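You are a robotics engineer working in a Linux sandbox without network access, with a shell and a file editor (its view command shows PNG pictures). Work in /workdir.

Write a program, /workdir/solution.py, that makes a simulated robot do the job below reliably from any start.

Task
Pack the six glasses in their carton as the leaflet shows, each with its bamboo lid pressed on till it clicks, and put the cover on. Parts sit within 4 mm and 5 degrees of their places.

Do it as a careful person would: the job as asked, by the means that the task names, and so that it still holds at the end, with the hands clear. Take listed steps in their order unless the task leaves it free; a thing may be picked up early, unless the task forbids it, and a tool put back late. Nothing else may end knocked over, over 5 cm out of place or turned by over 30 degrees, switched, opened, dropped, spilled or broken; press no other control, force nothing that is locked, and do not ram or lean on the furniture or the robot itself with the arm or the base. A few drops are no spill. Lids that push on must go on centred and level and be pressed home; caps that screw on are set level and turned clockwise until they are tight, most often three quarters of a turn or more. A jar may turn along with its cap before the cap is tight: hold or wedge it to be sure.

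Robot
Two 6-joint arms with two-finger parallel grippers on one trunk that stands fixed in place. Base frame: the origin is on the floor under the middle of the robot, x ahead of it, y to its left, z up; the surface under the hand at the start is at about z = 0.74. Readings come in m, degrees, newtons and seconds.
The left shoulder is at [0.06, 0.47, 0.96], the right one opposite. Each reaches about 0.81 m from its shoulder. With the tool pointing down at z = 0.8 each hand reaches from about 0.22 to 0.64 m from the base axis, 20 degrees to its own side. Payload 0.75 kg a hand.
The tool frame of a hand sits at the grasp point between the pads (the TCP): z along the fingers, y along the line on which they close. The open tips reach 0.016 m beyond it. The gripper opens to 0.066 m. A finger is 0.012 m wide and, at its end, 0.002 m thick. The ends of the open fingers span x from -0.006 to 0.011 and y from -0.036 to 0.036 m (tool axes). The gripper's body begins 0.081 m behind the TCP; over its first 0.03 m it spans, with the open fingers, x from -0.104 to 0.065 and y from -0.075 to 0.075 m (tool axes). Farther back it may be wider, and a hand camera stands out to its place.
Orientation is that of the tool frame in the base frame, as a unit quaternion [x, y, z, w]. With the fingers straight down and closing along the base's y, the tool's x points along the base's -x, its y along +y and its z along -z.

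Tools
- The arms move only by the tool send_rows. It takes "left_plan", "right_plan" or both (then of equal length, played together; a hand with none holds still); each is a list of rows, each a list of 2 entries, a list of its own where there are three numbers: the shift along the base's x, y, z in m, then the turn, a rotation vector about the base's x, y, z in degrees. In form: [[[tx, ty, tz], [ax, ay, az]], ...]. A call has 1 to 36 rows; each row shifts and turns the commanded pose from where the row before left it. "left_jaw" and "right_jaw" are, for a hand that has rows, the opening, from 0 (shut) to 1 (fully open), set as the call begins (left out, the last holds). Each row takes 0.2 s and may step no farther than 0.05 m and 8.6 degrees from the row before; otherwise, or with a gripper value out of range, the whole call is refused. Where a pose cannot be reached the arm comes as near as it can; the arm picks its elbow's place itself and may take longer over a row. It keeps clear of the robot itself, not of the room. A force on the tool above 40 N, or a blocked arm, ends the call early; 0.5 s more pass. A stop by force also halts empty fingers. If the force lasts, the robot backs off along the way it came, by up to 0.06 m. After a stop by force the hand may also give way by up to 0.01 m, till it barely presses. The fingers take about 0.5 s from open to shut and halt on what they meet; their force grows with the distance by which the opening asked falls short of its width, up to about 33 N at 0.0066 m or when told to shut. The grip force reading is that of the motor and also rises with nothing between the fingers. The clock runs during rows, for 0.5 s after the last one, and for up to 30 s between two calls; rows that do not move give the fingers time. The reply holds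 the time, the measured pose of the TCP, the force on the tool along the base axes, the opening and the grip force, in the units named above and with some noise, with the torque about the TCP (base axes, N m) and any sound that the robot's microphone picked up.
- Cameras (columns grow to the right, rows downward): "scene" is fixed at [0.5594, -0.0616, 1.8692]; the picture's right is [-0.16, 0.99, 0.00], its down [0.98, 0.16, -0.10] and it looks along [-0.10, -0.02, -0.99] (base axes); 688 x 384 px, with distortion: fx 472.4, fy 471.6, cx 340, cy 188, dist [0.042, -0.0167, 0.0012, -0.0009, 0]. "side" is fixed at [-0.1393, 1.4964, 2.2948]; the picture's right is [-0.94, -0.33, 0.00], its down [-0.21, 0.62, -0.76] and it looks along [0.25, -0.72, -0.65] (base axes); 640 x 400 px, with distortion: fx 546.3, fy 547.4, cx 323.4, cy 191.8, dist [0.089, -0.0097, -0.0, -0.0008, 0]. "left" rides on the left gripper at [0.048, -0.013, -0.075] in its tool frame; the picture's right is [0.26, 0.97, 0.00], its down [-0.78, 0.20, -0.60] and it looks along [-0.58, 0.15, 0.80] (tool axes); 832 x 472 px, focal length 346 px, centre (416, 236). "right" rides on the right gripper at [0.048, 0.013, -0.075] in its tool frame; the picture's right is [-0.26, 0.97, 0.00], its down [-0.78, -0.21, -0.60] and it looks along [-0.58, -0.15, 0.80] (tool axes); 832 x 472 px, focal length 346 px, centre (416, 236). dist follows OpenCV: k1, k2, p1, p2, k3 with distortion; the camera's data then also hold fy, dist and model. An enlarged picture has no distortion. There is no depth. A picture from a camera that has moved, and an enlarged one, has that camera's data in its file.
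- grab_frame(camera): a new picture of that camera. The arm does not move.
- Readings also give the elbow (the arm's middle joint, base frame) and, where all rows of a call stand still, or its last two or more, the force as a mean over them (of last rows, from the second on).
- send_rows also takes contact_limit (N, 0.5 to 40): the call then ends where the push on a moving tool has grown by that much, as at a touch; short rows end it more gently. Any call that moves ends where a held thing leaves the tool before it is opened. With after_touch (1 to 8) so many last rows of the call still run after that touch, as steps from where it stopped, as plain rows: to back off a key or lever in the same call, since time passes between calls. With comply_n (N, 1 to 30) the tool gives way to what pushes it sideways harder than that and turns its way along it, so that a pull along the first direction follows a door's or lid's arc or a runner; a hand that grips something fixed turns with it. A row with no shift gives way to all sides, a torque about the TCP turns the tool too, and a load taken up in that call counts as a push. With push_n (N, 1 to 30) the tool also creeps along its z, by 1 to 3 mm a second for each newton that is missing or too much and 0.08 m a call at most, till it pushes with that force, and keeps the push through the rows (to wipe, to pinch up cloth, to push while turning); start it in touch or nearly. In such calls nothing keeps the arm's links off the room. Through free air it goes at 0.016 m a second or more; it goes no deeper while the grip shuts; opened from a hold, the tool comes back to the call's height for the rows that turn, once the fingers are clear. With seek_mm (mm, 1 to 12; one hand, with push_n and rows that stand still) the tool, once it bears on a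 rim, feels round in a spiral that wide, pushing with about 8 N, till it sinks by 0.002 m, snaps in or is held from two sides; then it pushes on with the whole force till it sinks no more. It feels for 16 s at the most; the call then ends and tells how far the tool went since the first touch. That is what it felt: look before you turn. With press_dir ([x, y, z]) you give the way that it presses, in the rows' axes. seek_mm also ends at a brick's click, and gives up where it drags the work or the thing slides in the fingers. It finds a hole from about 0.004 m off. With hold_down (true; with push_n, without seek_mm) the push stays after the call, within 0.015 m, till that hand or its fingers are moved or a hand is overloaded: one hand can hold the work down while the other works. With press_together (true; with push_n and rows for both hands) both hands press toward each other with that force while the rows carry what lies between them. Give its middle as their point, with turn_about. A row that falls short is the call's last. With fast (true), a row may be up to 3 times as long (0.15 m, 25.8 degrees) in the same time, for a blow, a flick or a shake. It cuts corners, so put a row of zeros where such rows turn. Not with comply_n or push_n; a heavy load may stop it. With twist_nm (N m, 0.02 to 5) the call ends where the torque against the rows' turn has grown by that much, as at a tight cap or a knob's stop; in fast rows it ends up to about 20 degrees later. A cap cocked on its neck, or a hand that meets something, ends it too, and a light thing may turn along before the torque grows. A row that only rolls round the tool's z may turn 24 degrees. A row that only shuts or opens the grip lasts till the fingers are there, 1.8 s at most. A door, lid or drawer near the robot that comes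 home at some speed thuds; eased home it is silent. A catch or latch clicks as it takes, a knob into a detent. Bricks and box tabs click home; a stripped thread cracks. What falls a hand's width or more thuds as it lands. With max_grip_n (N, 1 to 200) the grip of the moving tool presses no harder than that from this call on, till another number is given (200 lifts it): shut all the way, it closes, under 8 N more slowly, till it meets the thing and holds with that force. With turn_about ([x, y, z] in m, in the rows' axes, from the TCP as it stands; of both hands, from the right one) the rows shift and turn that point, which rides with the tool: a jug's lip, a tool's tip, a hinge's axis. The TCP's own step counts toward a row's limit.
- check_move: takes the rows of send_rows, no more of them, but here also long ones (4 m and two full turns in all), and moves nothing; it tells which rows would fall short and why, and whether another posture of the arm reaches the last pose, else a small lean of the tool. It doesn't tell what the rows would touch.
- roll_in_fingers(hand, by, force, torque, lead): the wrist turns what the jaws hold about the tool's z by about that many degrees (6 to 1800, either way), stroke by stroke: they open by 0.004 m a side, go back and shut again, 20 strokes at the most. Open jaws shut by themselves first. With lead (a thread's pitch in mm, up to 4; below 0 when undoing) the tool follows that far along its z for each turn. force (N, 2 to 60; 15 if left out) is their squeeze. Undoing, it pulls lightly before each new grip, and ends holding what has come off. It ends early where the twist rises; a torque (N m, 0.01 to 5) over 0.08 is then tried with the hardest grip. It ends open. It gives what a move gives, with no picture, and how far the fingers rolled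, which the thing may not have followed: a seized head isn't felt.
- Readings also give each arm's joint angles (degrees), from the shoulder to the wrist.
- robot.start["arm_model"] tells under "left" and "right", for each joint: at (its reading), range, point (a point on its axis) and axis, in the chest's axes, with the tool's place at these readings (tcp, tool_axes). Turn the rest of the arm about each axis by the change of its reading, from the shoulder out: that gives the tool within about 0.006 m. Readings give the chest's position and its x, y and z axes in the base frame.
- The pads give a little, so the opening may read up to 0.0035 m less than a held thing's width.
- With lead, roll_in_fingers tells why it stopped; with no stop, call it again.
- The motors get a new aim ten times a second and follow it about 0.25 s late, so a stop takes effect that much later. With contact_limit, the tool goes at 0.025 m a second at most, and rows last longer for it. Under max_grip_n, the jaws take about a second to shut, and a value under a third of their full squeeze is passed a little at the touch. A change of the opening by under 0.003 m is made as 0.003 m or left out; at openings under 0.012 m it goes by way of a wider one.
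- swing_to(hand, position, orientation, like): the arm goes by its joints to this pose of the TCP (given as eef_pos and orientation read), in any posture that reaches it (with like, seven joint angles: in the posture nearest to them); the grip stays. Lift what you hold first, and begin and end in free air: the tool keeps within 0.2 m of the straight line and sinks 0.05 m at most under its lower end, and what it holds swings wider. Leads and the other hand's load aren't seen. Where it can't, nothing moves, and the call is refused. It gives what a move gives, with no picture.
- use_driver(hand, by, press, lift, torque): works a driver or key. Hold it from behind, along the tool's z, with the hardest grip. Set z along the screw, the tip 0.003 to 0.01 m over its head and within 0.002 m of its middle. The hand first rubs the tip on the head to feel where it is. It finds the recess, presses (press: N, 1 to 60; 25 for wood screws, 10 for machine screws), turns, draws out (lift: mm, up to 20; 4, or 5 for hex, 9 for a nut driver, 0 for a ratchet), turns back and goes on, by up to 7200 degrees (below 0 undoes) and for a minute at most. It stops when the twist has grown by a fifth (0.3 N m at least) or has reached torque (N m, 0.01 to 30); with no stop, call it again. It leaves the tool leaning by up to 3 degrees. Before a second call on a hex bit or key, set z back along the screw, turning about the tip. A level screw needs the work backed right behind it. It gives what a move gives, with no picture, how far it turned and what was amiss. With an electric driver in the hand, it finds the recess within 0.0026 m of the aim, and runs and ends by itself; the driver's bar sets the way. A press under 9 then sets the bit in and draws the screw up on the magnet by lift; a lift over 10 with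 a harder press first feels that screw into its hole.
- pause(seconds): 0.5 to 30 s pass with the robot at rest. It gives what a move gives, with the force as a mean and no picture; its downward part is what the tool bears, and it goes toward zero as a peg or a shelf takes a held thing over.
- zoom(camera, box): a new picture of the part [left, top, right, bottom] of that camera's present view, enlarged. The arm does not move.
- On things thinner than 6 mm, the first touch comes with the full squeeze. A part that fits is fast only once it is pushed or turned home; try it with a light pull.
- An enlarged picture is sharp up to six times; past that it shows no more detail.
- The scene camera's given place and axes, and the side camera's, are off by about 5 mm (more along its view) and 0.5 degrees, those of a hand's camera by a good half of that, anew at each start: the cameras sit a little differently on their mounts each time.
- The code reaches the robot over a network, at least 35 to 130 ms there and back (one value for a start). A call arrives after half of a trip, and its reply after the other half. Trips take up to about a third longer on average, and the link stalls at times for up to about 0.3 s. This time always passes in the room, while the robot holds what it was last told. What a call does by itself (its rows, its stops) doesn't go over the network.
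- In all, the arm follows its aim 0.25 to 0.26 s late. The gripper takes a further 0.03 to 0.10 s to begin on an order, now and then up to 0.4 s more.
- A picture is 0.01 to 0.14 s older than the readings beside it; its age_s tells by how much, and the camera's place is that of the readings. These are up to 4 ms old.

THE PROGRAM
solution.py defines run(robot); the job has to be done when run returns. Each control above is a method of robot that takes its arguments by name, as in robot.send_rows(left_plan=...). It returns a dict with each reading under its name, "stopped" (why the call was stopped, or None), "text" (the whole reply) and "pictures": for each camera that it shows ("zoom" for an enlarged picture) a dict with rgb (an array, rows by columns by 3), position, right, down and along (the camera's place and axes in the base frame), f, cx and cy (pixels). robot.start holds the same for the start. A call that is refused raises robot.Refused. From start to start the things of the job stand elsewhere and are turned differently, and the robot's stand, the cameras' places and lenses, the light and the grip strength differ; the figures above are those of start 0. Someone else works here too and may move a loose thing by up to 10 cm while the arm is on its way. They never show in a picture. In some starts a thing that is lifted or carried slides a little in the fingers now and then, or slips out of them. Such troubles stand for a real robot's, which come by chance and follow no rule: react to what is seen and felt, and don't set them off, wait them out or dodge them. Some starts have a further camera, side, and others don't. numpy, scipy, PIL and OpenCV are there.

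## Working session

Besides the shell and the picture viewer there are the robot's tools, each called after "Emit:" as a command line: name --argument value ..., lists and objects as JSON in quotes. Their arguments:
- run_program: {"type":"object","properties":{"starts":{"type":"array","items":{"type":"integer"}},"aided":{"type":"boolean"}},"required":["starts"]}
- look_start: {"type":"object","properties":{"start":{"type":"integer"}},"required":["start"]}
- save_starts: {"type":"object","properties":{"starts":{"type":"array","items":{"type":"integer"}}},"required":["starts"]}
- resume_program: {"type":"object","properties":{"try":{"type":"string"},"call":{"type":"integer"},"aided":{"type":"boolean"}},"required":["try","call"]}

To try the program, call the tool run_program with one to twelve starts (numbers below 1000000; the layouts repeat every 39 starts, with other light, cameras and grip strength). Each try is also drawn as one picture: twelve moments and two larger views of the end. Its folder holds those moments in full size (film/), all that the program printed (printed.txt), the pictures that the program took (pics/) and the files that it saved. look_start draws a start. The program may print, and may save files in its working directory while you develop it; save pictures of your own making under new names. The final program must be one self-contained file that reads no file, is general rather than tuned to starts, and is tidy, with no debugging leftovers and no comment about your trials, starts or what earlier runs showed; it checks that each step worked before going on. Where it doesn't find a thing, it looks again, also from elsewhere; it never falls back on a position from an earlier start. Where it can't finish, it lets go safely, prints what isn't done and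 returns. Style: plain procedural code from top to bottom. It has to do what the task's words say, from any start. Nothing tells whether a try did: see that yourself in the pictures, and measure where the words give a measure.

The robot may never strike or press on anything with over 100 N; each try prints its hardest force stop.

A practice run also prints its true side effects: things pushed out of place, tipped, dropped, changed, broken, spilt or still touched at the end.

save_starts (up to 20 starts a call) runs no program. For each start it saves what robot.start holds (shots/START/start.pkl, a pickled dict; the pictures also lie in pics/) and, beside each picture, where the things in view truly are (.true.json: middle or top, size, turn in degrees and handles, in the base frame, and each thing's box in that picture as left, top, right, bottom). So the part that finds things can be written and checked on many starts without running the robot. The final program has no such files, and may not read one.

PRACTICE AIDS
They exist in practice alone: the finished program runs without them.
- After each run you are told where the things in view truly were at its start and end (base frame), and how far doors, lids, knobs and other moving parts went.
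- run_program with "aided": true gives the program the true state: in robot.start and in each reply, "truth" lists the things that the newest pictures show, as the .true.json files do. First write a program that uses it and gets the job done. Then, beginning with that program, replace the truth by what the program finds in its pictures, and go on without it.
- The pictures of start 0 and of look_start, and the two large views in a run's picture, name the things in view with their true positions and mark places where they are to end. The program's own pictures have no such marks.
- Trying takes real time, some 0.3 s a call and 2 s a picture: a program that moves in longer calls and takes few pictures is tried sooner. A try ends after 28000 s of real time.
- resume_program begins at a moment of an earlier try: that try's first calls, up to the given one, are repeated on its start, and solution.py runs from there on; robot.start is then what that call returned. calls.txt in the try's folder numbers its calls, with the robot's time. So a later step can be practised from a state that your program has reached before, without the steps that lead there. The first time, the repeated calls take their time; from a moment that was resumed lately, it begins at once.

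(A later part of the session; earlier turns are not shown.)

View /workdir/v/a.png

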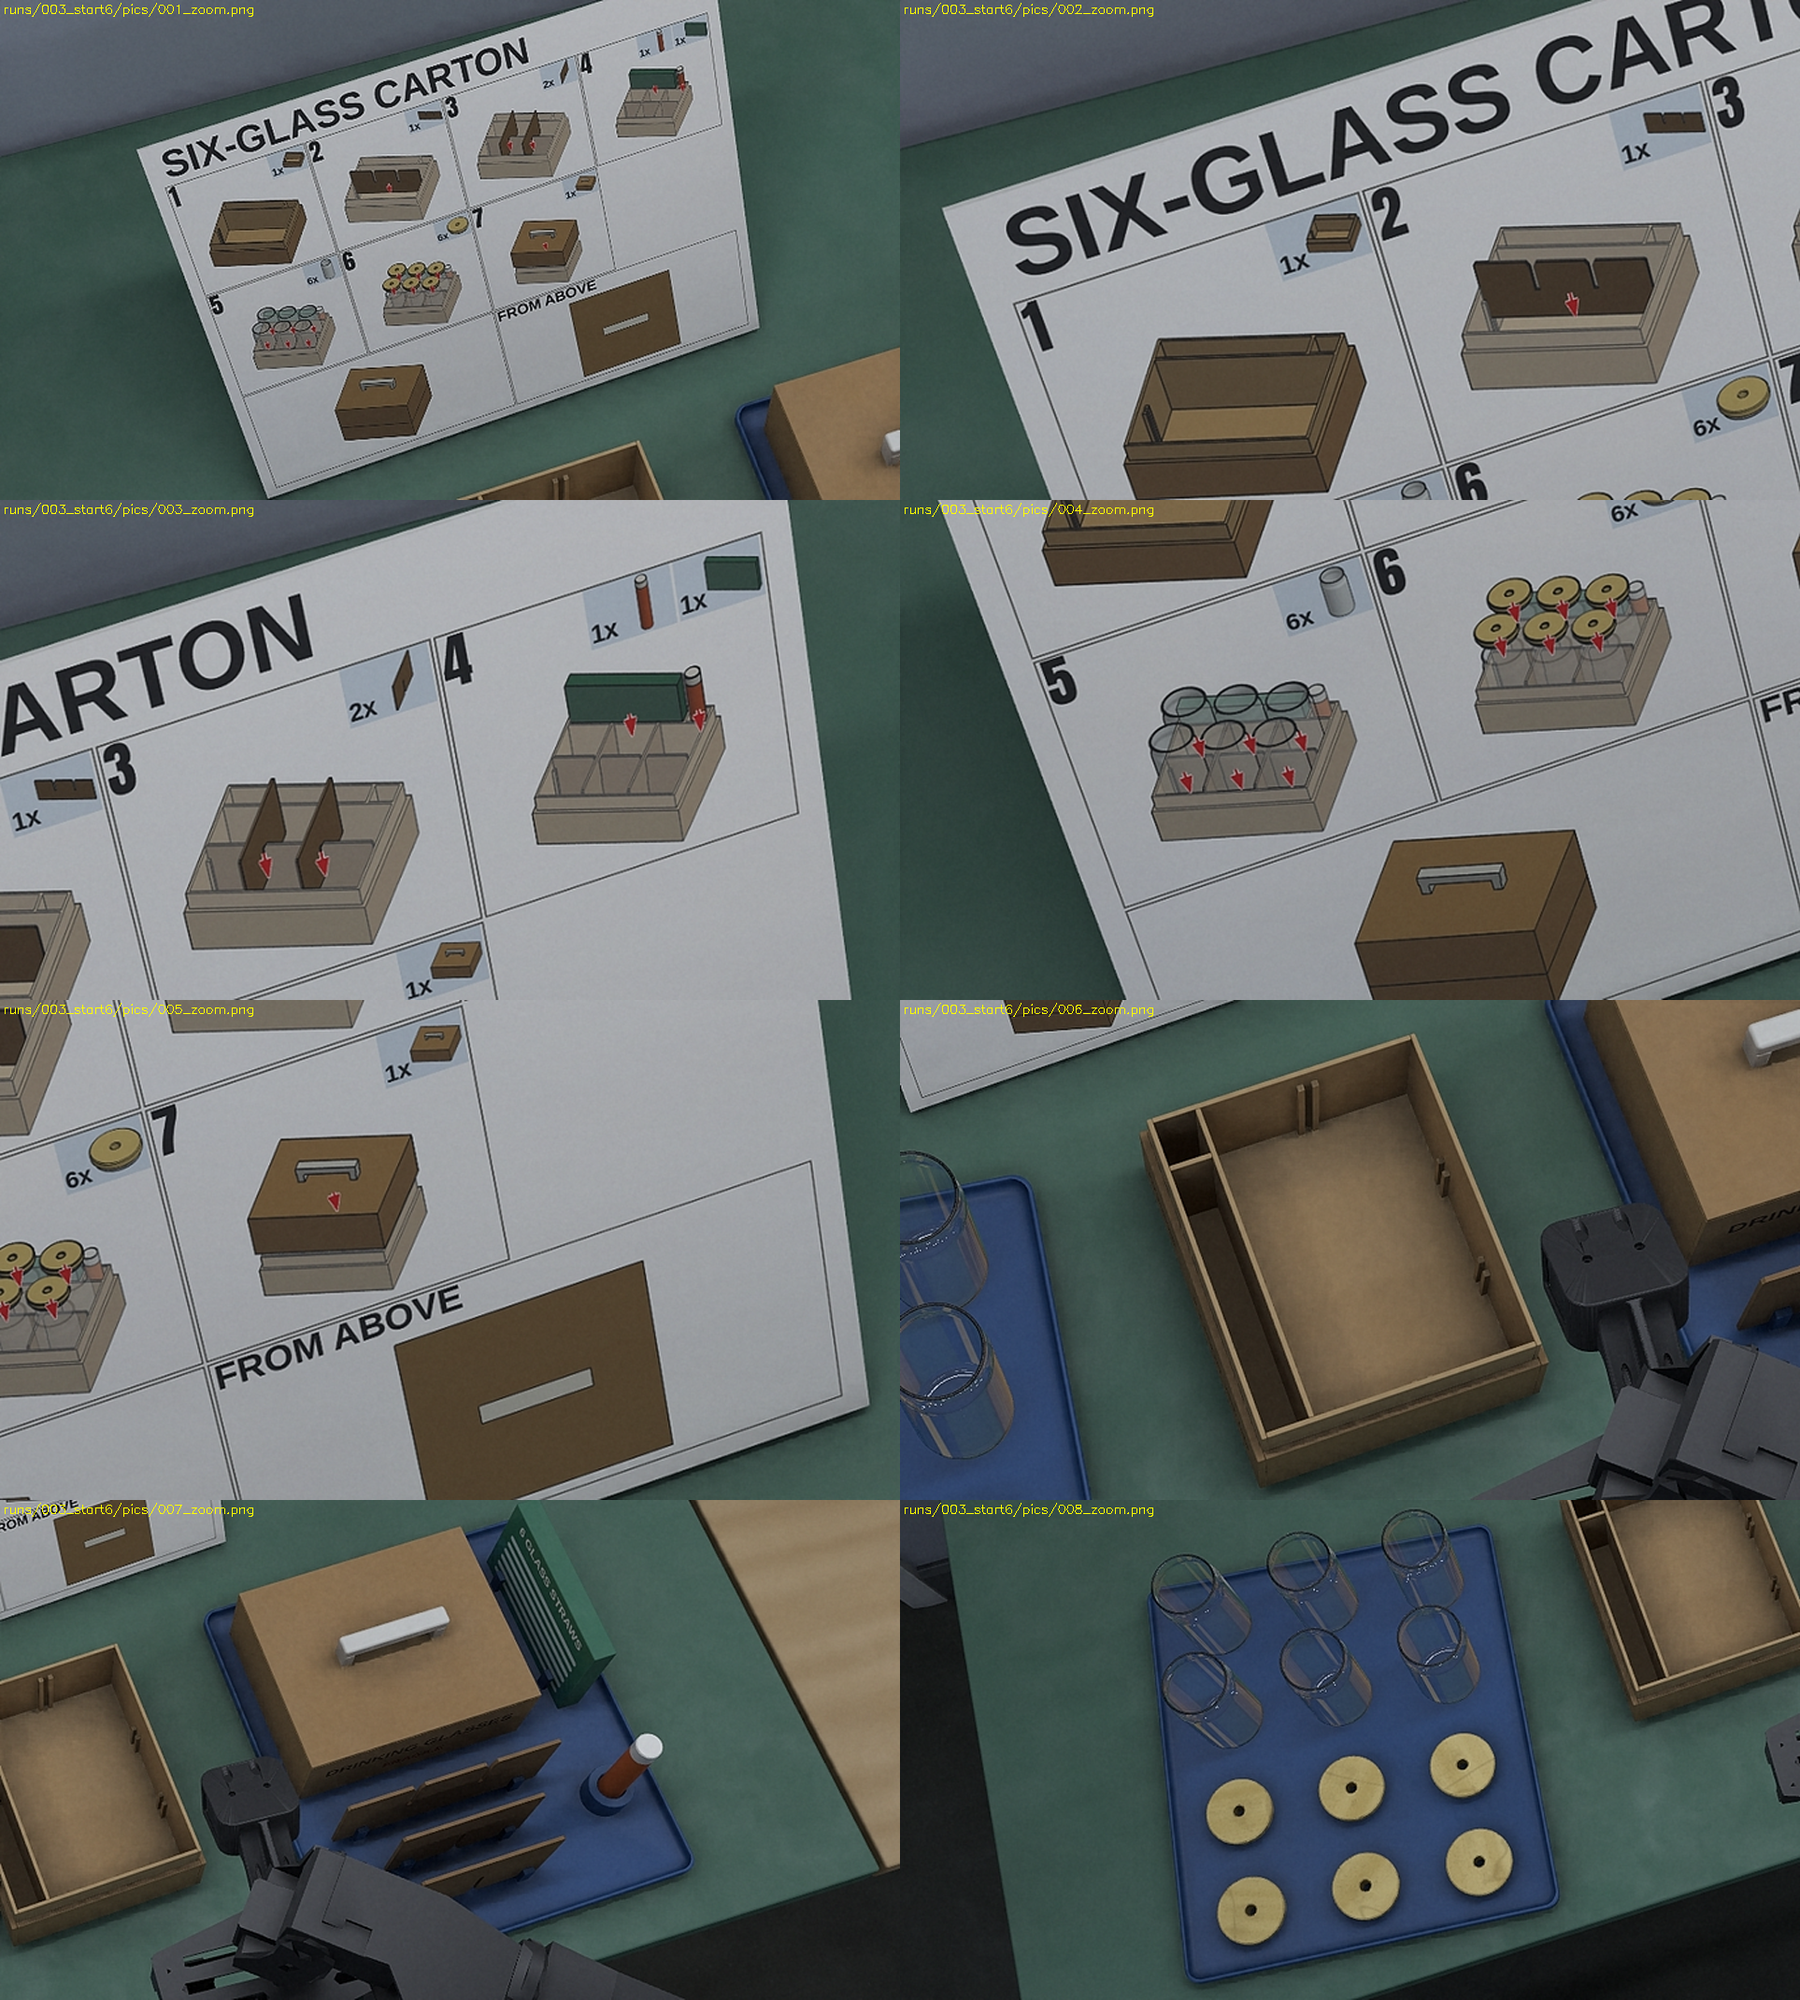

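View /workdir/runs/003_start6/film.png

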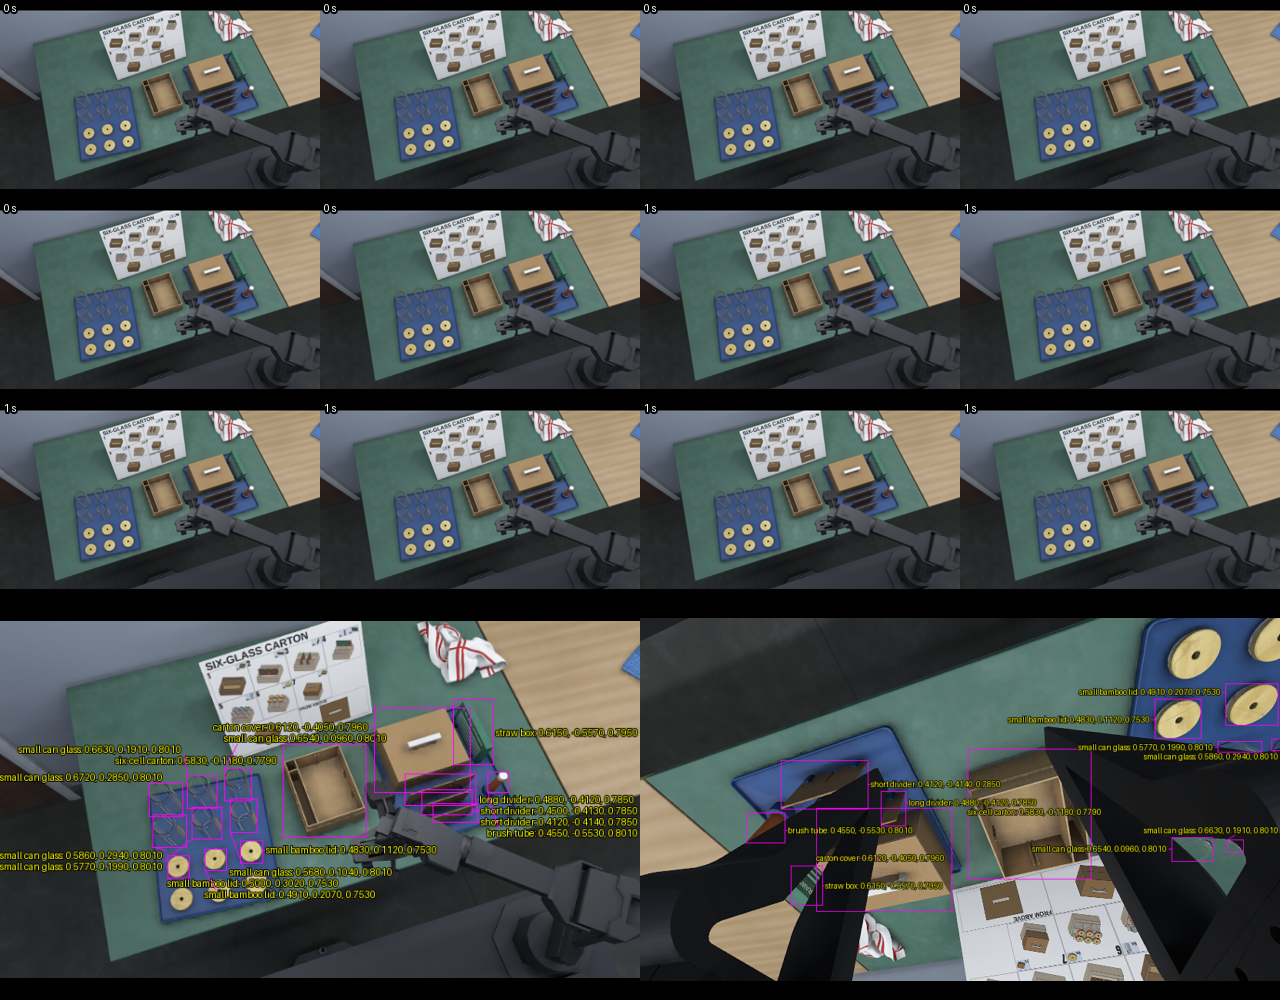

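```bash
cd /workdir; cat > solution.py <<'EOF'
import numpy as np, time, pickle, os
from scipy.spatial.transform import Rotation as Rot
def run(robot):
    print(os.getcwd(), os.listdir('.'), os.cpu_count())
    s=robot.start
    log=[]
    def show(tag,r,t0):
        print(tag, 'wall %.2f'%(time.time()-t0), r['time'], r['right_eef_pos'], r['right_orientation'], r['right_joint angles'], r['right_contact_force'], list(r.get('pictures',{})), r['stopped'])
    t0=time.time(); r=robot.send_rows(right_plan=[[[0,0,0],[0,0,0]]]*3); show('still',r,t0); print(r['text']); print(r.keys())
    t0=time.time(); r=robot.send_rows(right_plan=[[[0.01,0,0],[0,0,0]]]*5); show('x+50',r,t0)
    for k in range(6):
        t0=time.time(); r=robot.send_rows(right_plan=[[[0.001,0,0],[0,0,0]]]); show('x+1',r,t0)
    for k in range(10):
        t0=time.time(); r=robot.send_rows(right_plan=[[[-0.001,0,0],[0,0,0]]]); show('x-1',r,t0)
    t0=time.time(); r=robot.pause(seconds=2); show('pause',r,t0)
    t0=time.time(); r=robot.send_rows(right_plan=[[[0,0,-0.01],[0,0,0]]]*5); show('z-50',r,t0)
    for k in range(10):
        t0=time.time(); r=robot.send_rows(right_plan=[[[0,0,0.002],[0,0,0]]]); show('z+2',r,t0)
    t0=time.time(); r=robot.grab_frame(camera='right'); print(time.time()-t0, r['text'], r.keys())
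    t0=time.time(); r=robot.zoom(camera='right',box=[200,100,600,330]); print(time.time()-t0, r['text'], r.keys(), {k:(v.shape if k=='rgb' else v) for k,v in r['pictures']['zoom'].items()})
    r=robot.check_move(right_plan=[[[0.3,0.1,0],[0,0,0]]]); print(r)
    print([m for m in dir(robot) if not m.startswith('_')])
EOF
```

```text
(no output)
```

Emit:
run_program --starts '[0]'

```text
start 0: the program ran to its end; ended at 27 s after 33 calls; force stops 0; side effects: none; picture: runs/005_start0/film.png
truly, at the start (base frame, m): six-cell carton middle [0.476, -0.124, 0.779], turned -177.0 degrees; small can glass middle [0.461, 0.271, 0.801], turned 90.0 degrees; small can glass middle [0.462, 0.176, 0.801], turned 130.0 degrees; small can glass middle [0.462, 0.081, 0.801], turned 170.0 degrees; small can glass middle [0.547, 0.271, 0.801], turned -150.0 degrees; small can glass middle [0.721, 0.109, 0.796], turned -178.0 degrees; small can glass middle [0.548, 0.081, 0.801], turned -70.0 degrees; long divider middle [0.385, -0.435, 0.785], turned -90.0 degrees; short divider middle [0.347, -0.435, 0.785], turned -90.0 degrees; short divider middle [0.309, -0.435, 0.785], turned -90.0 degrees; straw box middle [0.51, -0.582, 0.795], turned 0.0 degrees; brush tube middle [0.35, -0.575, 0.801], turned 90.0 degrees; carton cover middle [0.51, -0.43, 0.796], turned -90.0 degrees; small bamboo lid middle [0.375, 0.27, 0.753], turned 90.0 degrees; small bamboo lid middle [0.376, 0.175, 0.753], turned 145.0 degrees; small bamboo lid middle [0.376, 0.08, 0.753], turned -160.0 degrees
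truly, at the end (base frame, m): six-cell carton middle [0.476, -0.124, 0.779], turned -177.0 degrees; small can glass middle [0.461, 0.271, 0.801], turned 90.0 degrees; small can glass middle [0.462, 0.176, 0.801], turned 130.0 degrees; small can glass middle [0.462, 0.081, 0.801], turned 170.0 degrees; small can glass middle [0.547, 0.271, 0.801], turned -150.0 degrees; small can glass middle [0.721, 0.109, 0.796], turned -178.0 degrees; small can glass middle [0.548, 0.081, 0.801], turned -70.0 degrees; long divider middle [0.385, -0.435, 0.785], turned -90.0 degrees; short divider middle [0.347, -0.435, 0.785], turned -90.0 degrees; short divider middle [0.309, -0.435, 0.785], turned -90.0 degrees; straw box middle [0.51, -0.582, 0.795], turned 0.0 degrees; brush tube middle [0.35, -0.575, 0.801], turned 90.0 degrees; carton cover middle [0.51, -0.43, 0.796], turned -90.0 degrees; small bamboo lid middle [0.375, 0.27, 0.753], turned 90.0 degrees; small bamboo lid middle [0.376, 0.175, 0.753], turned 145.0 degrees; small bamboo lid middle [0.376, 0.08, 0.753], turned -160.0 degrees
 [-0.002, 1.0, -0.006, -0.01] [34.1, 5.9, 0.0, 82.6, 0.0, 93.0, 33.9] [3.9, 2.0, 1.4] [] None
z-50 wall 1.05 18.8 [0.3779, -0.2542, 1.0151] [-0.002, 1.0, -0.004, -0.007] [34.2, 5.9, 0.0, 91.3, 0.0, 83.8, 33.9] [3.1, 1.8, 0.9] [] None
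z+2 wall 0.42 19.6 [0.3779, -0.2542, 1.015] [-0.002, 1.0, -0.004, -0.007] [34.2, 5.8, 0.0, 91.4, 0.0, 83.8, 33.9] [1.5, 1.7, -1.2] [] None
z+2 wall 0.41 20.3 [0.3769, -0.2549, 1.0153] [-0.002, 1.0, -0.006, -0.01] [34.2, 5.8, 0.0, 91.3, 0.0, 84.1, 33.9] [-0.6, 0.5, -1.8] [] None
z+2 wall 0.42 21.1 [0.3764, -0.2552, 1.0161] [-0.002, 1.0, -0.007, -0.01] [34.2, 5.8, 0.0, 91.2, 0.0, 84.5, 33.9] [-0.5, -0.6, -1.7] [] None
z+2 wall 0.43 21.8 [0.3766, -0.2549, 1.0182] [-0.002, 1.0, -0.007, -0.01] [34.2, 5.8, 0.0, 90.8, 0.0, 84.9, 33.9] [-1.2, -0.5, -2.6] [] None
z+2 wall 0.43 22.6 [0.3767, -0.255, 1.0205] [-0.002, 1.0, -0.007, -0.01] [34.2, 5.8, 0.0, 90.4, 0.0, 85.3, 33.9] [-0.7, -0.5, -2.3] [] None
z+2 wall 0.74 23.3 [0.3764, -0.2553, 1.0213] [-0.002, 1.0, -0.008, -0.011] [34.2, 5.8, 0.0, 90.3, 0.0, 85.6, 33.9] [-0.3, -0.7, -1.5] [] None
z+2 wall 0.47 24.1 [0.3762, -0.2551, 1.0227] [-0.002, 1.0, -0.008, -0.012] [34.2, 5.8, 0.0, 90.0, 0.0, 85.9, 33.9] [-0.1, 0.0, -2.7] [] None
z+2 wall 0.46 24.8 [0.3768, -0.2548, 1.0256] [-0.002, 1.0, -0.007, -0.01] [34.2, 5.8, 0.0, 89.5, 0.0, 86.3, 33.9] [0.3, -0.1, -2.2] [] None
z+2 wall 0.45 25.6 [0.3772, -0.2546, 1.0279] [-0.002, 1.0, -0.007, -0.009] [34.2, 5.7, 0.0, 89.0, 0.0, 86.7, 33.9] [0.6, 0.0, -2.5] [] None
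z+2 wall 0.44 26.3 [0.377, -0.2546, 1.0297] [-0.002, 1.0, -0.007, -0.011] [34.2, 5.7, 0.0, 88.7, 0.0, 87.1, 33.9] [0.7, -0.2, -1.4] [] None
1.0928285121917725 taken dict_keys(['stopped', 'text', 'taken', 'pictures'])
0.9136590957641602 2.05 times; it has an f, cx and cy of its own dict_keys(['stopped', 'text', '2.05 times; it has an f, cx and cy of its own', 'pictures']) {'position': array([ 0.3299, -0.2399,  1.1055]), 'right': array([ 0.252 ,  0.9675, -0.0196]), 'down': array([ 0.7901, -0.194 ,  0.5815]), 'along': array([ 0.5588, -0.162 , -0.8133]), 'f': 710.5, 'cx': 448.8, 'cy': 279.1, 'age_s': 0.025, 'rgb': (472, 832, 3)}
{'stopped': None, 'text': 'right hand would fall short: row 1 (row 1: the arm is stretched; short by 0.159 m and 0.0 degrees; no clear posture reaches the last pose from here)', 'right hand would fall short': 'row 1 (row 1: the arm is stretched; short by 0.159 m and 0.0 degrees; no clear posture reaches the last pose from here)', 'pictures': {}}
['Refused', 'start']
```

```bash
cd /workdir; d=$(ls -d runs/* | tail -1); cat $d/printed.txt; ls $d $d/pics
```

```text
/workdir/runs/005_start0 ['.link', 'solution.py', 'printed.txt', 'pics'] 2
still wall 0.71 1.2 [0.3315, -0.2545, 1.0662] [-0.001, 1.0, -0.004, -0.004] [38.4, -2.0, 0.0, 91.2, 0.0, 91.5, 38.3] [1.1, 0.8, 0.1] [] None
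time: 1.2
left_eef_pos: [0.3477, 0.0501, 0.971]
left_orientation: [0.002, 1.0, 0.009, -0.007]
left_contact_force: [-3.2, 2.9, -1.3]
left_mean force: [-1.88, 2.82, -1.0]
left_moment: [-0.08, -0.05, -0.01]
left_width: 0.066
left_grip_force: 0.0
left_joint angles: [55.6, 33.1, 0.0, 58.5, 0.1, 89.7, 55.3]
left_elbow: [0.181, 0.2938, 1.1788]
right_eef_pos: [0.3315, -0.2545, 1.0662]
right_orientation: [-0.001, 1.0, -0.004, -0.004]
right_contact_force: [1.1, 0.8, 0.1]
right_mean force: [0.5, 0.6, 0.41]
right_moment: [-0.02, 0.06, -0.03]
right_width: 0.066
right_grip_force: 0.0
right_joint angles: [38.4, -2.0, 0.0, 91.2, 0.0, 91.5, 38.3]
right_elbow: [0.0981, -0.4401, 1.2621]
right joints allow a turn about the tool's z of: [130.0, -210.0]
chest position: [-0.0001, 0.0, 0.9601]
chest axes: [[1.0, 0.0, 0.0], [0.0, 1.0, 0.0], [0.0, 0.0, 1.0]]
dict_keys(['stopped', 'text', 'time', 'left_eef_pos', 'left_orientation', 'left_contact_force', 'left_mean force', 'left_moment', 'left_width', 'left_grip_force', 'left_joint angles', 'left_elbow', 'right_eef_pos', 'right_orientation', 'right_contact_force', 'right_mean force', 'right_moment', 'right_width', 'right_grip_force', 'right_joint angles', 'right_elbow', "right joints allow a turn about the tool's z of", 'chest position', 'chest axes', 'pictures'])
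x+50 wall 0.98 2.7 [0.3786, -0.2546, 1.0656] [-0.001, 1.0, -0.003, -0.004] [34.0, 5.3, 0.0, 82.4, 0.0, 92.9, 33.9] [-3.2, -0.8, -2.2] [] None
x+1 wall 0.49 3.5 [0.3791, -0.2544, 1.0653] [-0.001, 1.0, -0.003, -0.004] [34.0, 5.4, 0.0, 82.3, 0.0, 92.9, 33.8] [-3.7, -1.9, -2.5] [] None
x+1 wall 0.47 4.2 [0.3805, -0.2537, 1.066] [-0.001, 1.0, -0.003, -0.003] [34.0, 5.6, 0.0, 81.9, 0.0, 93.0, 33.8] [-3.5, -0.9, -2.5] [] None
x+1 wall 0.46 5.0 [0.3815, -0.2546, 1.065] [-0.001, 1.0, -0.003, -0.004] [33.8, 5.8, 0.0, 81.9, 0.0, 93.0, 33.7] [-3.2, -1.4, -1.8] [] None
x+1 wall 0.47 5.7 [0.3834, -0.2541, 1.0656] [-0.001, 1.0, -0.003, -0.004] [33.7, 6.2, 0.0, 81.3, 0.0, 93.2, 33.6] [-2.2, -1.8, -2.6] [] None
x+1 wall 0.69 6.5 [0.3844, -0.2548, 1.0656] [-0.001, 1.0, -0.003, -0.004] [33.5, 6.2, 0.0, 81.2, 0.0, 93.2, 33.4] [-3.9, -1.0, -0.9] [] None
x+1 wall 0.45 7.2 [0.3851, -0.2543, 1.0655] [-0.001, 1.0, -0.003, -0.004] [33.5, 6.4, 0.0, 81.0, 0.0, 93.2, 33.4] [-2.8, -1.2, -1.7] [] None
x-1 wall 0.45 8.0 [0.3852, -0.2543, 1.0656] [-0.001, 1.0, -0.003, -0.004] [33.5, 6.4, 0.0, 81.0, 0.0, 93.2, 33.4] [-2.6, -1.6, -1.3] [] None
x-1 wall 0.43 8.7 [0.385, -0.2544, 1.0656] [-0.001, 1.0, -0.003, -0.004] [33.5, 6.4, 0.0, 81.0, 0.0, 93.3, 33.4] [-1.1, 0.0, -0.8] [] None
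x-1 wall 0.43 9.5 [0.385, -0.2544, 1.0657] [-0.001, 1.0, -0.003, -0.004] [33.5, 6.4, 0.0, 80.9, 0.0, 93.3, 33.4] [1.3, 0.2, -0.6] [] None
x-1 wall 0.43 10.2 [0.3848, -0.2545, 1.0654] [-0.001, 1.0, -0.003, -0.005] [33.5, 6.4, 0.0, 81.0, 0.0, 93.3, 33.4] [1.2, 0.2, 1.3] [] None
x-1 wall 0.42 11.0 [0.3843, -0.2539, 1.0654] [-0.002, 1.0, -0.003, -0.005] [33.6, 6.4, 0.0, 81.0, 0.0, 93.3, 33.4] [2.1, 1.5, 0.6] [] None
x-1 wall 0.60 11.7 [0.3829, -0.255, 1.0623] [-0.002, 1.0, -0.006, -0.009] [33.7, 6.4, 0.0, 81.6, 0.0, 93.3, 33.4] [3.8, 1.7, 1.6] [] None
x-1 wall 0.41 12.5 [0.3824, -0.2543, 1.0623] [-0.002, 1.0, -0.006, -0.009] [33.8, 6.4, 0.0, 81.6, 0.0, 93.3, 33.5] [2.8, 2.1, 0.7] [] None
x-1 wall 0.43 13.2 [0.3811, -0.2546, 1.0606] [-0.002, 1.0, -0.007, -0.011] [33.8, 6.3, 0.0, 82.1, 0.0, 93.1, 33.6] [3.7, 2.0, 1.5] [] None
x-1 wall 0.43 14.0 [0.3808, -0.254, 1.0609] [-0.002, 1.0, -0.007, -0.011] [33.9, 6.2, 0.0, 82.1, 0.0, 93.1, 33.7] [4.3, 2.2, 2.0] [] None
x-1 wall 0.43 14.7 [0.3793, -0.2544, 1.0605] [-0.002, 1.0, -0.007, -0.011] [34.0, 6.0, 0.0, 82.5, 0.0, 93.0, 33.7] [3.6, 1.3, 0.8] [] None
pause wall 1.26 17.3 [0.3784, -0.2538, 1.0612] [-0.002, 1.0, -0.006, -0.01] [34.1, 5.9, 0.0, 82.6, 0.0, 93.0, 33.9] [3.9, 2.0, 1.4] [] None
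z-50 wall 1.05 18.8 [0.3779, -0.2542, 1.0151] [-0.002, 1.0, -0.004, -0.007] [34.2, 5.9, 0.0, 91.3, 0.0, 83.8, 33.9] [3.1, 1.8, 0.9] [] None
z+2 wall 0.42 19.6 [0.3779, -0.2542, 1.015] [-0.002, 1.0, -0.004, -0.007] [34.2, 5.8, 0.0, 91.4, 0.0, 83.8, 33.9] [1.5, 1.7, -1.2] [] None
z+2 wall 0.41 20.3 [0.3769, -0.2549, 1.0153] [-0.002, 1.0, -0.006, -0.01] [34.2, 5.8, 0.0, 91.3, 0.0, 84.1, 33.9] [-0.6, 0.5, -1.8] [] None
z+2 wall 0.42 21.1 [0.3764, -0.2552, 1.0161] [-0.002, 1.0, -0.007, -0.01] [34.2, 5.8, 0.0, 91.2, 0.0, 84.5, 33.9] [-0.5, -0.6, -1.7] [] None
z+2 wall 0.43 21.8 [0.3766, -0.2549, 1.0182] [-0.002, 1.0, -0.007, -0.01] [34.2, 5.8, 0.0, 90.8, 0.0, 84.9, 33.9] [-1.2, -0.5, -2.6] [] None
z+2 wall 0.43 22.6 [0.3767, -0.255, 1.0205] [-0.002, 1.0, -0.007, -0.01] [34.2, 5.8, 0.0, 90.4, 0.0, 85.3, 33.9] [-0.7, -0.5, -2.3] [] None
z+2 wall 0.74 23.3 [0.3764, -0.2553, 1.0213] [-0.002, 1.0, -0.008, -0.011] [34.2, 5.8, 0.0, 90.3, 0.0, 85.6, 33.9] [-0.3, -0.7, -1.5] [] None
z+2 wall 0.47 24.1 [0.3762, -0.2551, 1.0227] [-0.002, 1.0, -0.008, -0.012] [34.2, 5.8, 0.0, 90.0, 0.0, 85.9, 33.9] [-0.1, 0.0, -2.7] [] None
z+2 wall 0.46 24.8 [0.3768, -0.2548, 1.0256] [-0.002, 1.0, -0.007, -0.01] [34.2, 5.8, 0.0, 89.5, 0.0, 86.3, 33.9] [0.3, -0.1, -2.2] [] None
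z+2 wall 0.45 25.6 [0.3772, -0.2546, 1.0279] [-0.002, 1.0, -0.007, -0.009] [34.2, 5.7, 0.0, 89.0, 0.0, 86.7, 33.9] [0.6, 0.0, -2.5] [] None
z+2 wall 0.44 26.3 [0.377, -0.2546, 1.0297] [-0.002, 1.0, -0.007, -0.011] [34.2, 5.7, 0.0, 88.7, 0.0, 87.1, 33.9] [0.7, -0.2, -1.4] [] None
1.0928285121917725 taken dict_keys(['stopped', 'text', 'taken', 'pictures'])
0.9136590957641602 2.05 times; it has an f, cx and cy of its own dict_keys(['stopped', 'text', '2.05 times; it has an f, cx and cy of its own', 'pictures']) {'position': array([ 0.3299, -0.2399,  1.1055]), 'right': array([ 0.252 ,  0.9675, -0.0196]), 'down': array([ 0.7901, -0.194 ,  0.5815]), 'along': array([ 0.5588, -0.162 , -0.8133]), 'f': 710.5, 'cx': 448.8, 'cy': 279.1, 'age_s': 0.025, 'rgb': (472, 832, 3)}
{'stopped': None, 'text': 'right hand would fall short: row 1 (row 1: the arm is stretched; short by 0.159 m and 0.0 degrees; no clear posture reaches the last pose from here)', 'right hand would fall short': 'row 1 (row 1: the arm is stretched; short by 0.159 m and 0.0 degrees; no clear posture reaches the last pose from here)', 'pictures': {}}
['Refused', 'start']
runs/005_start0:
calls.txt
film
film.png
pics
printed.txt
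solution.py

runs/005_start0/pics:
000_left.json
000_left.png
000_right.json
000_right.png
000_scene.json
000_scene.png
000_side.json
000_side.png
035_right.json
035_right.png
036_zoom.json
036_zoom.png
```

```bash
mkdir -p /workdir/dev && cd /workdir && cat > dev/kin.py <<'EOF'
import numpy as np, time, pickle, os
from scipy.spatial.transform import Rotation as Rot
def rv(v): return Rot.from_rotvec(v).as_matrix()
def logr(R): return Rot.from_matrix(R).as_rotvec()
def rz(d): return rv([0,0,np.radians(d)])
def ry(d): return rv([0,np.radians(d),0])
def rx(d): return rv([np.radians(d),0,0])
def pose(R,p):
    T=np.eye(4); T[:3,:3]=R; T[:3,3]=p; return T
def inv(T): return pose(T[:3,:3].T,-T[:3,:3].T@T[:3,3])
SIDE={'left':1,'right':-1}
def shoulder(h): return np.array([0.06,0.47*SIDE[h],0.96])
UP=np.hypot(0.06,0.3); OFF=np.degrees(np.arctan2(0.06,0.3)); FORE=0.3; TOOL=0.2
def fk(h,q,frames=False):
    """q: 6 joint angles in degrees"""
    m=-SIDE[h]
    R1=rz(m*q[0]); p=shoulder(h)
    R2=R1@ry(q[1]); e=p+R2@[0.06,0,0.3]
    R3=R2@ry(q[2]); w=e+R3@[0,0,FORE]
    R4=R3@rz(m*q[3]); R5=R4@ry(q[4]); R6=R5@rz(m*q[5])
    T=pose(R6,w+R6@[0,0,TOOL])
    if frames: return T,[p,p,e,w,w,w],[m*R1[:,2],R1[:,1],R2[:,1],m*R3[:,2],R4[:,1],m*R5[:,2]]
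    return T
def ik(h,T,near=None):
    m=-SIDE[h]
    w=T[:3,3]-TOOL*T[:3,2]-shoulder(h)
    q1=np.degrees(np.arctan2(w[1],w[0])); r=np.hypot(w[0],w[1]); d=np.linalg.norm(w)
    if d>UP+FORE: return None
    bend=np.degrees(np.arccos((d*d-UP*UP-FORE*FORE)/(2*UP*FORE)))
    a=np.degrees(np.arctan2(r,w[2]))-np.degrees(np.arctan2(FORE*np.sin(np.radians(bend)),UP+FORE*np.cos(np.radians(bend))))
    q2=a-OFF; q3=bend+OFF
    M=(rz(q1)@ry(q2+q3)).T@T[:3,:3]
    q5=np.degrees(np.arccos(np.clip(M[2,2],-1,1)))
    q4=np.degrees(np.arctan2(M[1,2],M[0,2])); q6=np.degrees(np.arctan2(M[2,1],-M[2,0]))
    return np.array([m*q1,q2,q3,m*q4,q5,m*q6])
def jac(h,q):
    T,P,A=fk(h,q,True)
    return np.array([np.r_[np.cross(a,T[:3,3]-p),a] for p,a in zip(P,A)]).T
def rpose(r,h): return pose(Rot.from_quat(r[h+'_orientation']).as_matrix(),r[h+'_eef_pos'])
def rq(r,h): return np.delete(np.array(r[h+'_joint angles'],float),2)
DOWN=np.diag([-1.,1,-1])
def tool(p,yaw=0,tilt=0): return pose(rz(yaw)@ry(-tilt)@DOWN,p)
EOF
cat > t1.py <<'EOF'
import sys; sys.path.insert(0,'dev')
from kin import *
np.set_printoptions(precision=4,suppress=True,linewidth=160)
for s in [0,1,5,6]:
    r=pickle.load(open(f'shots/{s}/start.pkl','rb'))
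    for h in SIDE:
        T=rpose(r,h); q=np.delete(r['arm_model'][h]['at'],2); F=fk(h,q)
        print(h,F[:3,3]-T[:3,3],np.degrees(logr(F[:3,:3]@T[:3,:3].T)),ik(h,T)-q)
        p=r['pictures'][h]; C=pose(np.array([p['right'],p['down'],p['along']]).T,p['position'])
        X=inv(F)@C; print('   ',X[:3,3],X[:3,0],X[:3,2],p['f'])
EOF
python3 t1.py
```

```text
left [ 0.0001 -0.0005 -0.0006] [ 0.0525  0.1257 -0.0486] [ 0.0041 -0.2138  0.2522 -0.073  -0.1528  0.0546]
    [ 0.0486 -0.0115 -0.0752] [ 0.2573  0.9664 -0.0007] [-0.5768  0.1541  0.8022] 346.2
right [ 0.      0.0001 -0.0001] [-0.0145  0.0731  0.0558] [ 0.0128 -0.0515  0.0389 -0.0333 -0.0537  0.0682]
    [ 0.0488  0.0141 -0.0748] [-0.2563  0.9666 -0.0009] [-0.5769 -0.1524  0.8025] 346.2
left [ 0.0001 -0.0002 -0.0003] [-0.0312  0.1148 -0.0088] [ 0.0448 -0.0786  0.0525 -0.1087 -0.0205  0.0507]
    [ 0.0493 -0.0132 -0.075 ] [0.2554 0.9668 0.0013] [-0.5797  0.152   0.8006] 346.2
right [ 0.0001  0.0006 -0.0003] [-0.0027  0.0808 -0.028 ] [ 0.0086 -0.1442  0.1302 -0.0692 -0.0289 -0.0248]
    [ 0.0497  0.0117 -0.075 ] [-0.2578  0.9662 -0.0002] [-0.5794 -0.1543  0.8002] 346.2
left [ 0.0002  0.0002 -0.0003] [-0.0135  0.0719 -0.0209] [-0.0079 -0.1007  0.0759  0.0299 -0.0427  0.0038]
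    [ 0.0492 -0.0135 -0.0748] [ 0.2563  0.9666 -0.0006] [-0.5782  0.1538  0.8013] 346.2
right [ 0.      0.0006 -0.0003] [0.0134 0.1284 0.0375] [ 0.0004 -0.1368  0.1152 -0.1074 -0.0503  0.0279]
    [ 0.0497  0.0118 -0.0752] [-0.2567  0.9665 -0.0016] [-0.578  -0.1523  0.8016] 346.2
left [ 0.0005 -0.     -0.0002] [ 0.0626  0.1124 -0.1209] [-0.1082 -0.1133  0.1004  0.1163 -0.0427  0.0108]
    [ 0.0493 -0.0134 -0.0748] [ 0.2559  0.9667 -0.0004] [-0.5783  0.1535  0.8013] 346.2
right [ 0.      0.0001 -0.0003] [ 0.0214  0.0386 -0.036 ] [ 0.0111 -0.0226 -0.0178 -0.0438  0.0324 -0.0268]
    [ 0.0494  0.0123 -0.0751] [-0.2578  0.9662 -0.0012] [-0.5779 -0.1532  0.8015] 346.2
```

```bash
cd /workdir && cat > dev/mot.py <<'EOF'
import cv2
G={}
LOG=[]
def begin(robot):
    G['robot']=robot; G['r']=robot.start; G['cmd']={h:rpose(robot.start,h) for h in SIDE}
    G['truth']=robot.start.get('truth')
def send(**k):
    r=G['robot'].send_rows(**k); G['r']=r
    LOG.append(('move',{a:b for a,b in k.items() if 'plan' not in a},{h:G['cmd'][h].copy() for h in SIDE},{a:b for a,b in r.items() if a!='pictures'}))
    return r
def rows_between(A,B,n):
    dp=B[:3,3]-A[:3,3]; dr=np.degrees(logr(B[:3,:3]@A[:3,:3].T))
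    s=np.linspace(0,1,n+1); s=0.5*s+0.5*(0.5-0.5*np.cos(np.pi*s))
    return [[list(map(float,dp*d)),list(map(float,dr*d))] for d in np.diff(s)]
def goto(h,T,jaw=None,step=0.035,turn=6.3,still=0,**k):
    A=G['cmd'][h]
    n=int(np.ceil(max(np.linalg.norm(T[:3,3]-A[:3,3])/step,np.degrees(np.linalg.norm(logr(T[:3,:3]@A[:3,:3].T)))/turn,1)))
    rows=rows_between(A,T,n)+[[[0,0,0],[0,0,0]]]*still
    if jaw is not None: k[h+'_jaw']=jaw
    G['cmd'][h]=T.copy()
    for i in range(0,len(rows),36):
        r=send(**{h+'_plan':rows[i:i+36]},**k)
        if r['stopped']:
            print('STOP',h,r['stopped']); G['cmd'][h]=rpose(r,h); break
    return r
def snap(cam,tag='',box=None):
    r=G['robot'].grab_frame(camera=cam) if box is None else G['robot'].zoom(camera=cam,box=[int(b) for b in box])
    p=r['pictures'][cam if box is None else 'zoom']
    LOG.append(('pic',tag,cam,p,{a:b for a,b in G['r'].items() if a!='pictures'},r.get('truth')))
    return p
def project(p,X):
    X=np.atleast_2d(X)-p['position']; x=X@p['right']/(X@p['along']); y=X@p['down']/(X@p['along'])
    if 'dist' in p:
        k1,k2,p1,p2,k3=p['dist']; r2=x*x+y*y; g=1+k1*r2+k2*r2**2+k3*r2**3
        x,y=x*g+2*p1*x*y+p2*(r2+2*x*x),y*g+p1*(r2+2*y*y)+2*p2*x*y
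    return np.c_[p['cx']+p['f']*x,p['cy']+p.get('fy',p['f'])*y]
def zoom_at(cam,X,half,tag=''):
    p=G['robot'].start['pictures'][cam]; u=project(p,X)[0]; hh=half*p['f']/((np.array(X)-p['position'])@p['along'])
    H,W=p['rgb'].shape[:2]; hw=hh*W/H
    u[0]=np.clip(u[0],hw,W-hw); u[1]=np.clip(u[1],hh,H-hh)
    return snap(cam,tag,[u[0]-hw,u[1]-hh,u[0]+hw,u[1]+hh])
def things(name): return [t for t in G['truth'] if name in t['name']]
def save():
    pickle.dump((G['robot'].start,LOG),open('log.pkl','wb'))
def here(h): return rpose(G['r'],h)
def show(h,tag=''):
    r=G['r']; T=here(h); C=G['cmd'][h]
    print(tag,h,'t',r['time'],'p',r[h+'_eef_pos'],'err mm',np.round(1e3*(T[:3,3]-C[:3,3]),1),np.round(np.degrees(logr(T[:3,:3]@C[:3,:3].T)),2),'F',r[h+'_contact_force'],'w',r[h+'_width'],r[h+'_grip_force'],r['stopped'],r.get('sound',''))
EOF
cat > dev/e1.py <<'EOF'
def run(robot):
    begin(robot)
    try:
        for h in SIDE:
            goto(h,tool([*here(h)[:2,3],1.08]))
            goto(h,tool([0.33,0.3*SIDE[h],1.08])) if abs(here(h)[1,3])<0.3 else None
            goto(h,tool([0.22,0.72*SIDE[h],1.08]))
            show(h)
        snap('scene','park')
        c=things('six-cell')[0]; cc=np.array(c['centre'])
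        zoom_at('scene',cc,0.14,'carton'); zoom_at('side',cc,0.14,'carton')
        zoom_at('scene',things('short div')[0]['centre'],0.11,'div'); zoom_at('side',things('short div')[0]['centre'],0.11,'div')
        zoom_at('scene',things('cover')[0]['centre'],0.14,'cover'); zoom_at('side',things('cover')[0]['centre'],0.14,'cover')
        zoom_at('scene',things('straw')[0]['centre'],0.11,'straw')
        zoom_at('scene',things('brush')[0]['centre'],0.09,'tube')
        zoom_at('scene',things('glass')[1]['centre'],0.10,'glass'); zoom_at('side',things('glass')[1]['centre'],0.12,'glass')
        zoom_at('scene',things('lid')[1]['centre'],0.10,'lid')
        h='right'
        goto(h,tool([0.35,-0.4,1.05]),jaw=0.0)
        for yaw in [0,40,90,130,-40,-90]:
            for back,z,tilt in [(0.13,0.93,0),(0.04,0.95,-20)]:
                T=tool([*(cc[:2]-back*np.array([np.cos(np.radians(yaw)),np.sin(np.radians(yaw))])),z],yaw,tilt)
                q=ik(h,T)
                if q is None or q[2]<25 or abs(q[5])>170 or q[4]>120: print('skip',yaw,back); continue
                goto(h,T); show(h,f'{yaw} {back}'); snap(h,'carton')
        goto(h,tool([0.35,-0.3,1.05],0))
    finally: save()
EOF
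cat dev/kin.py dev/mot.py dev/e1.py > solution.py
```

```text
(no output)
```

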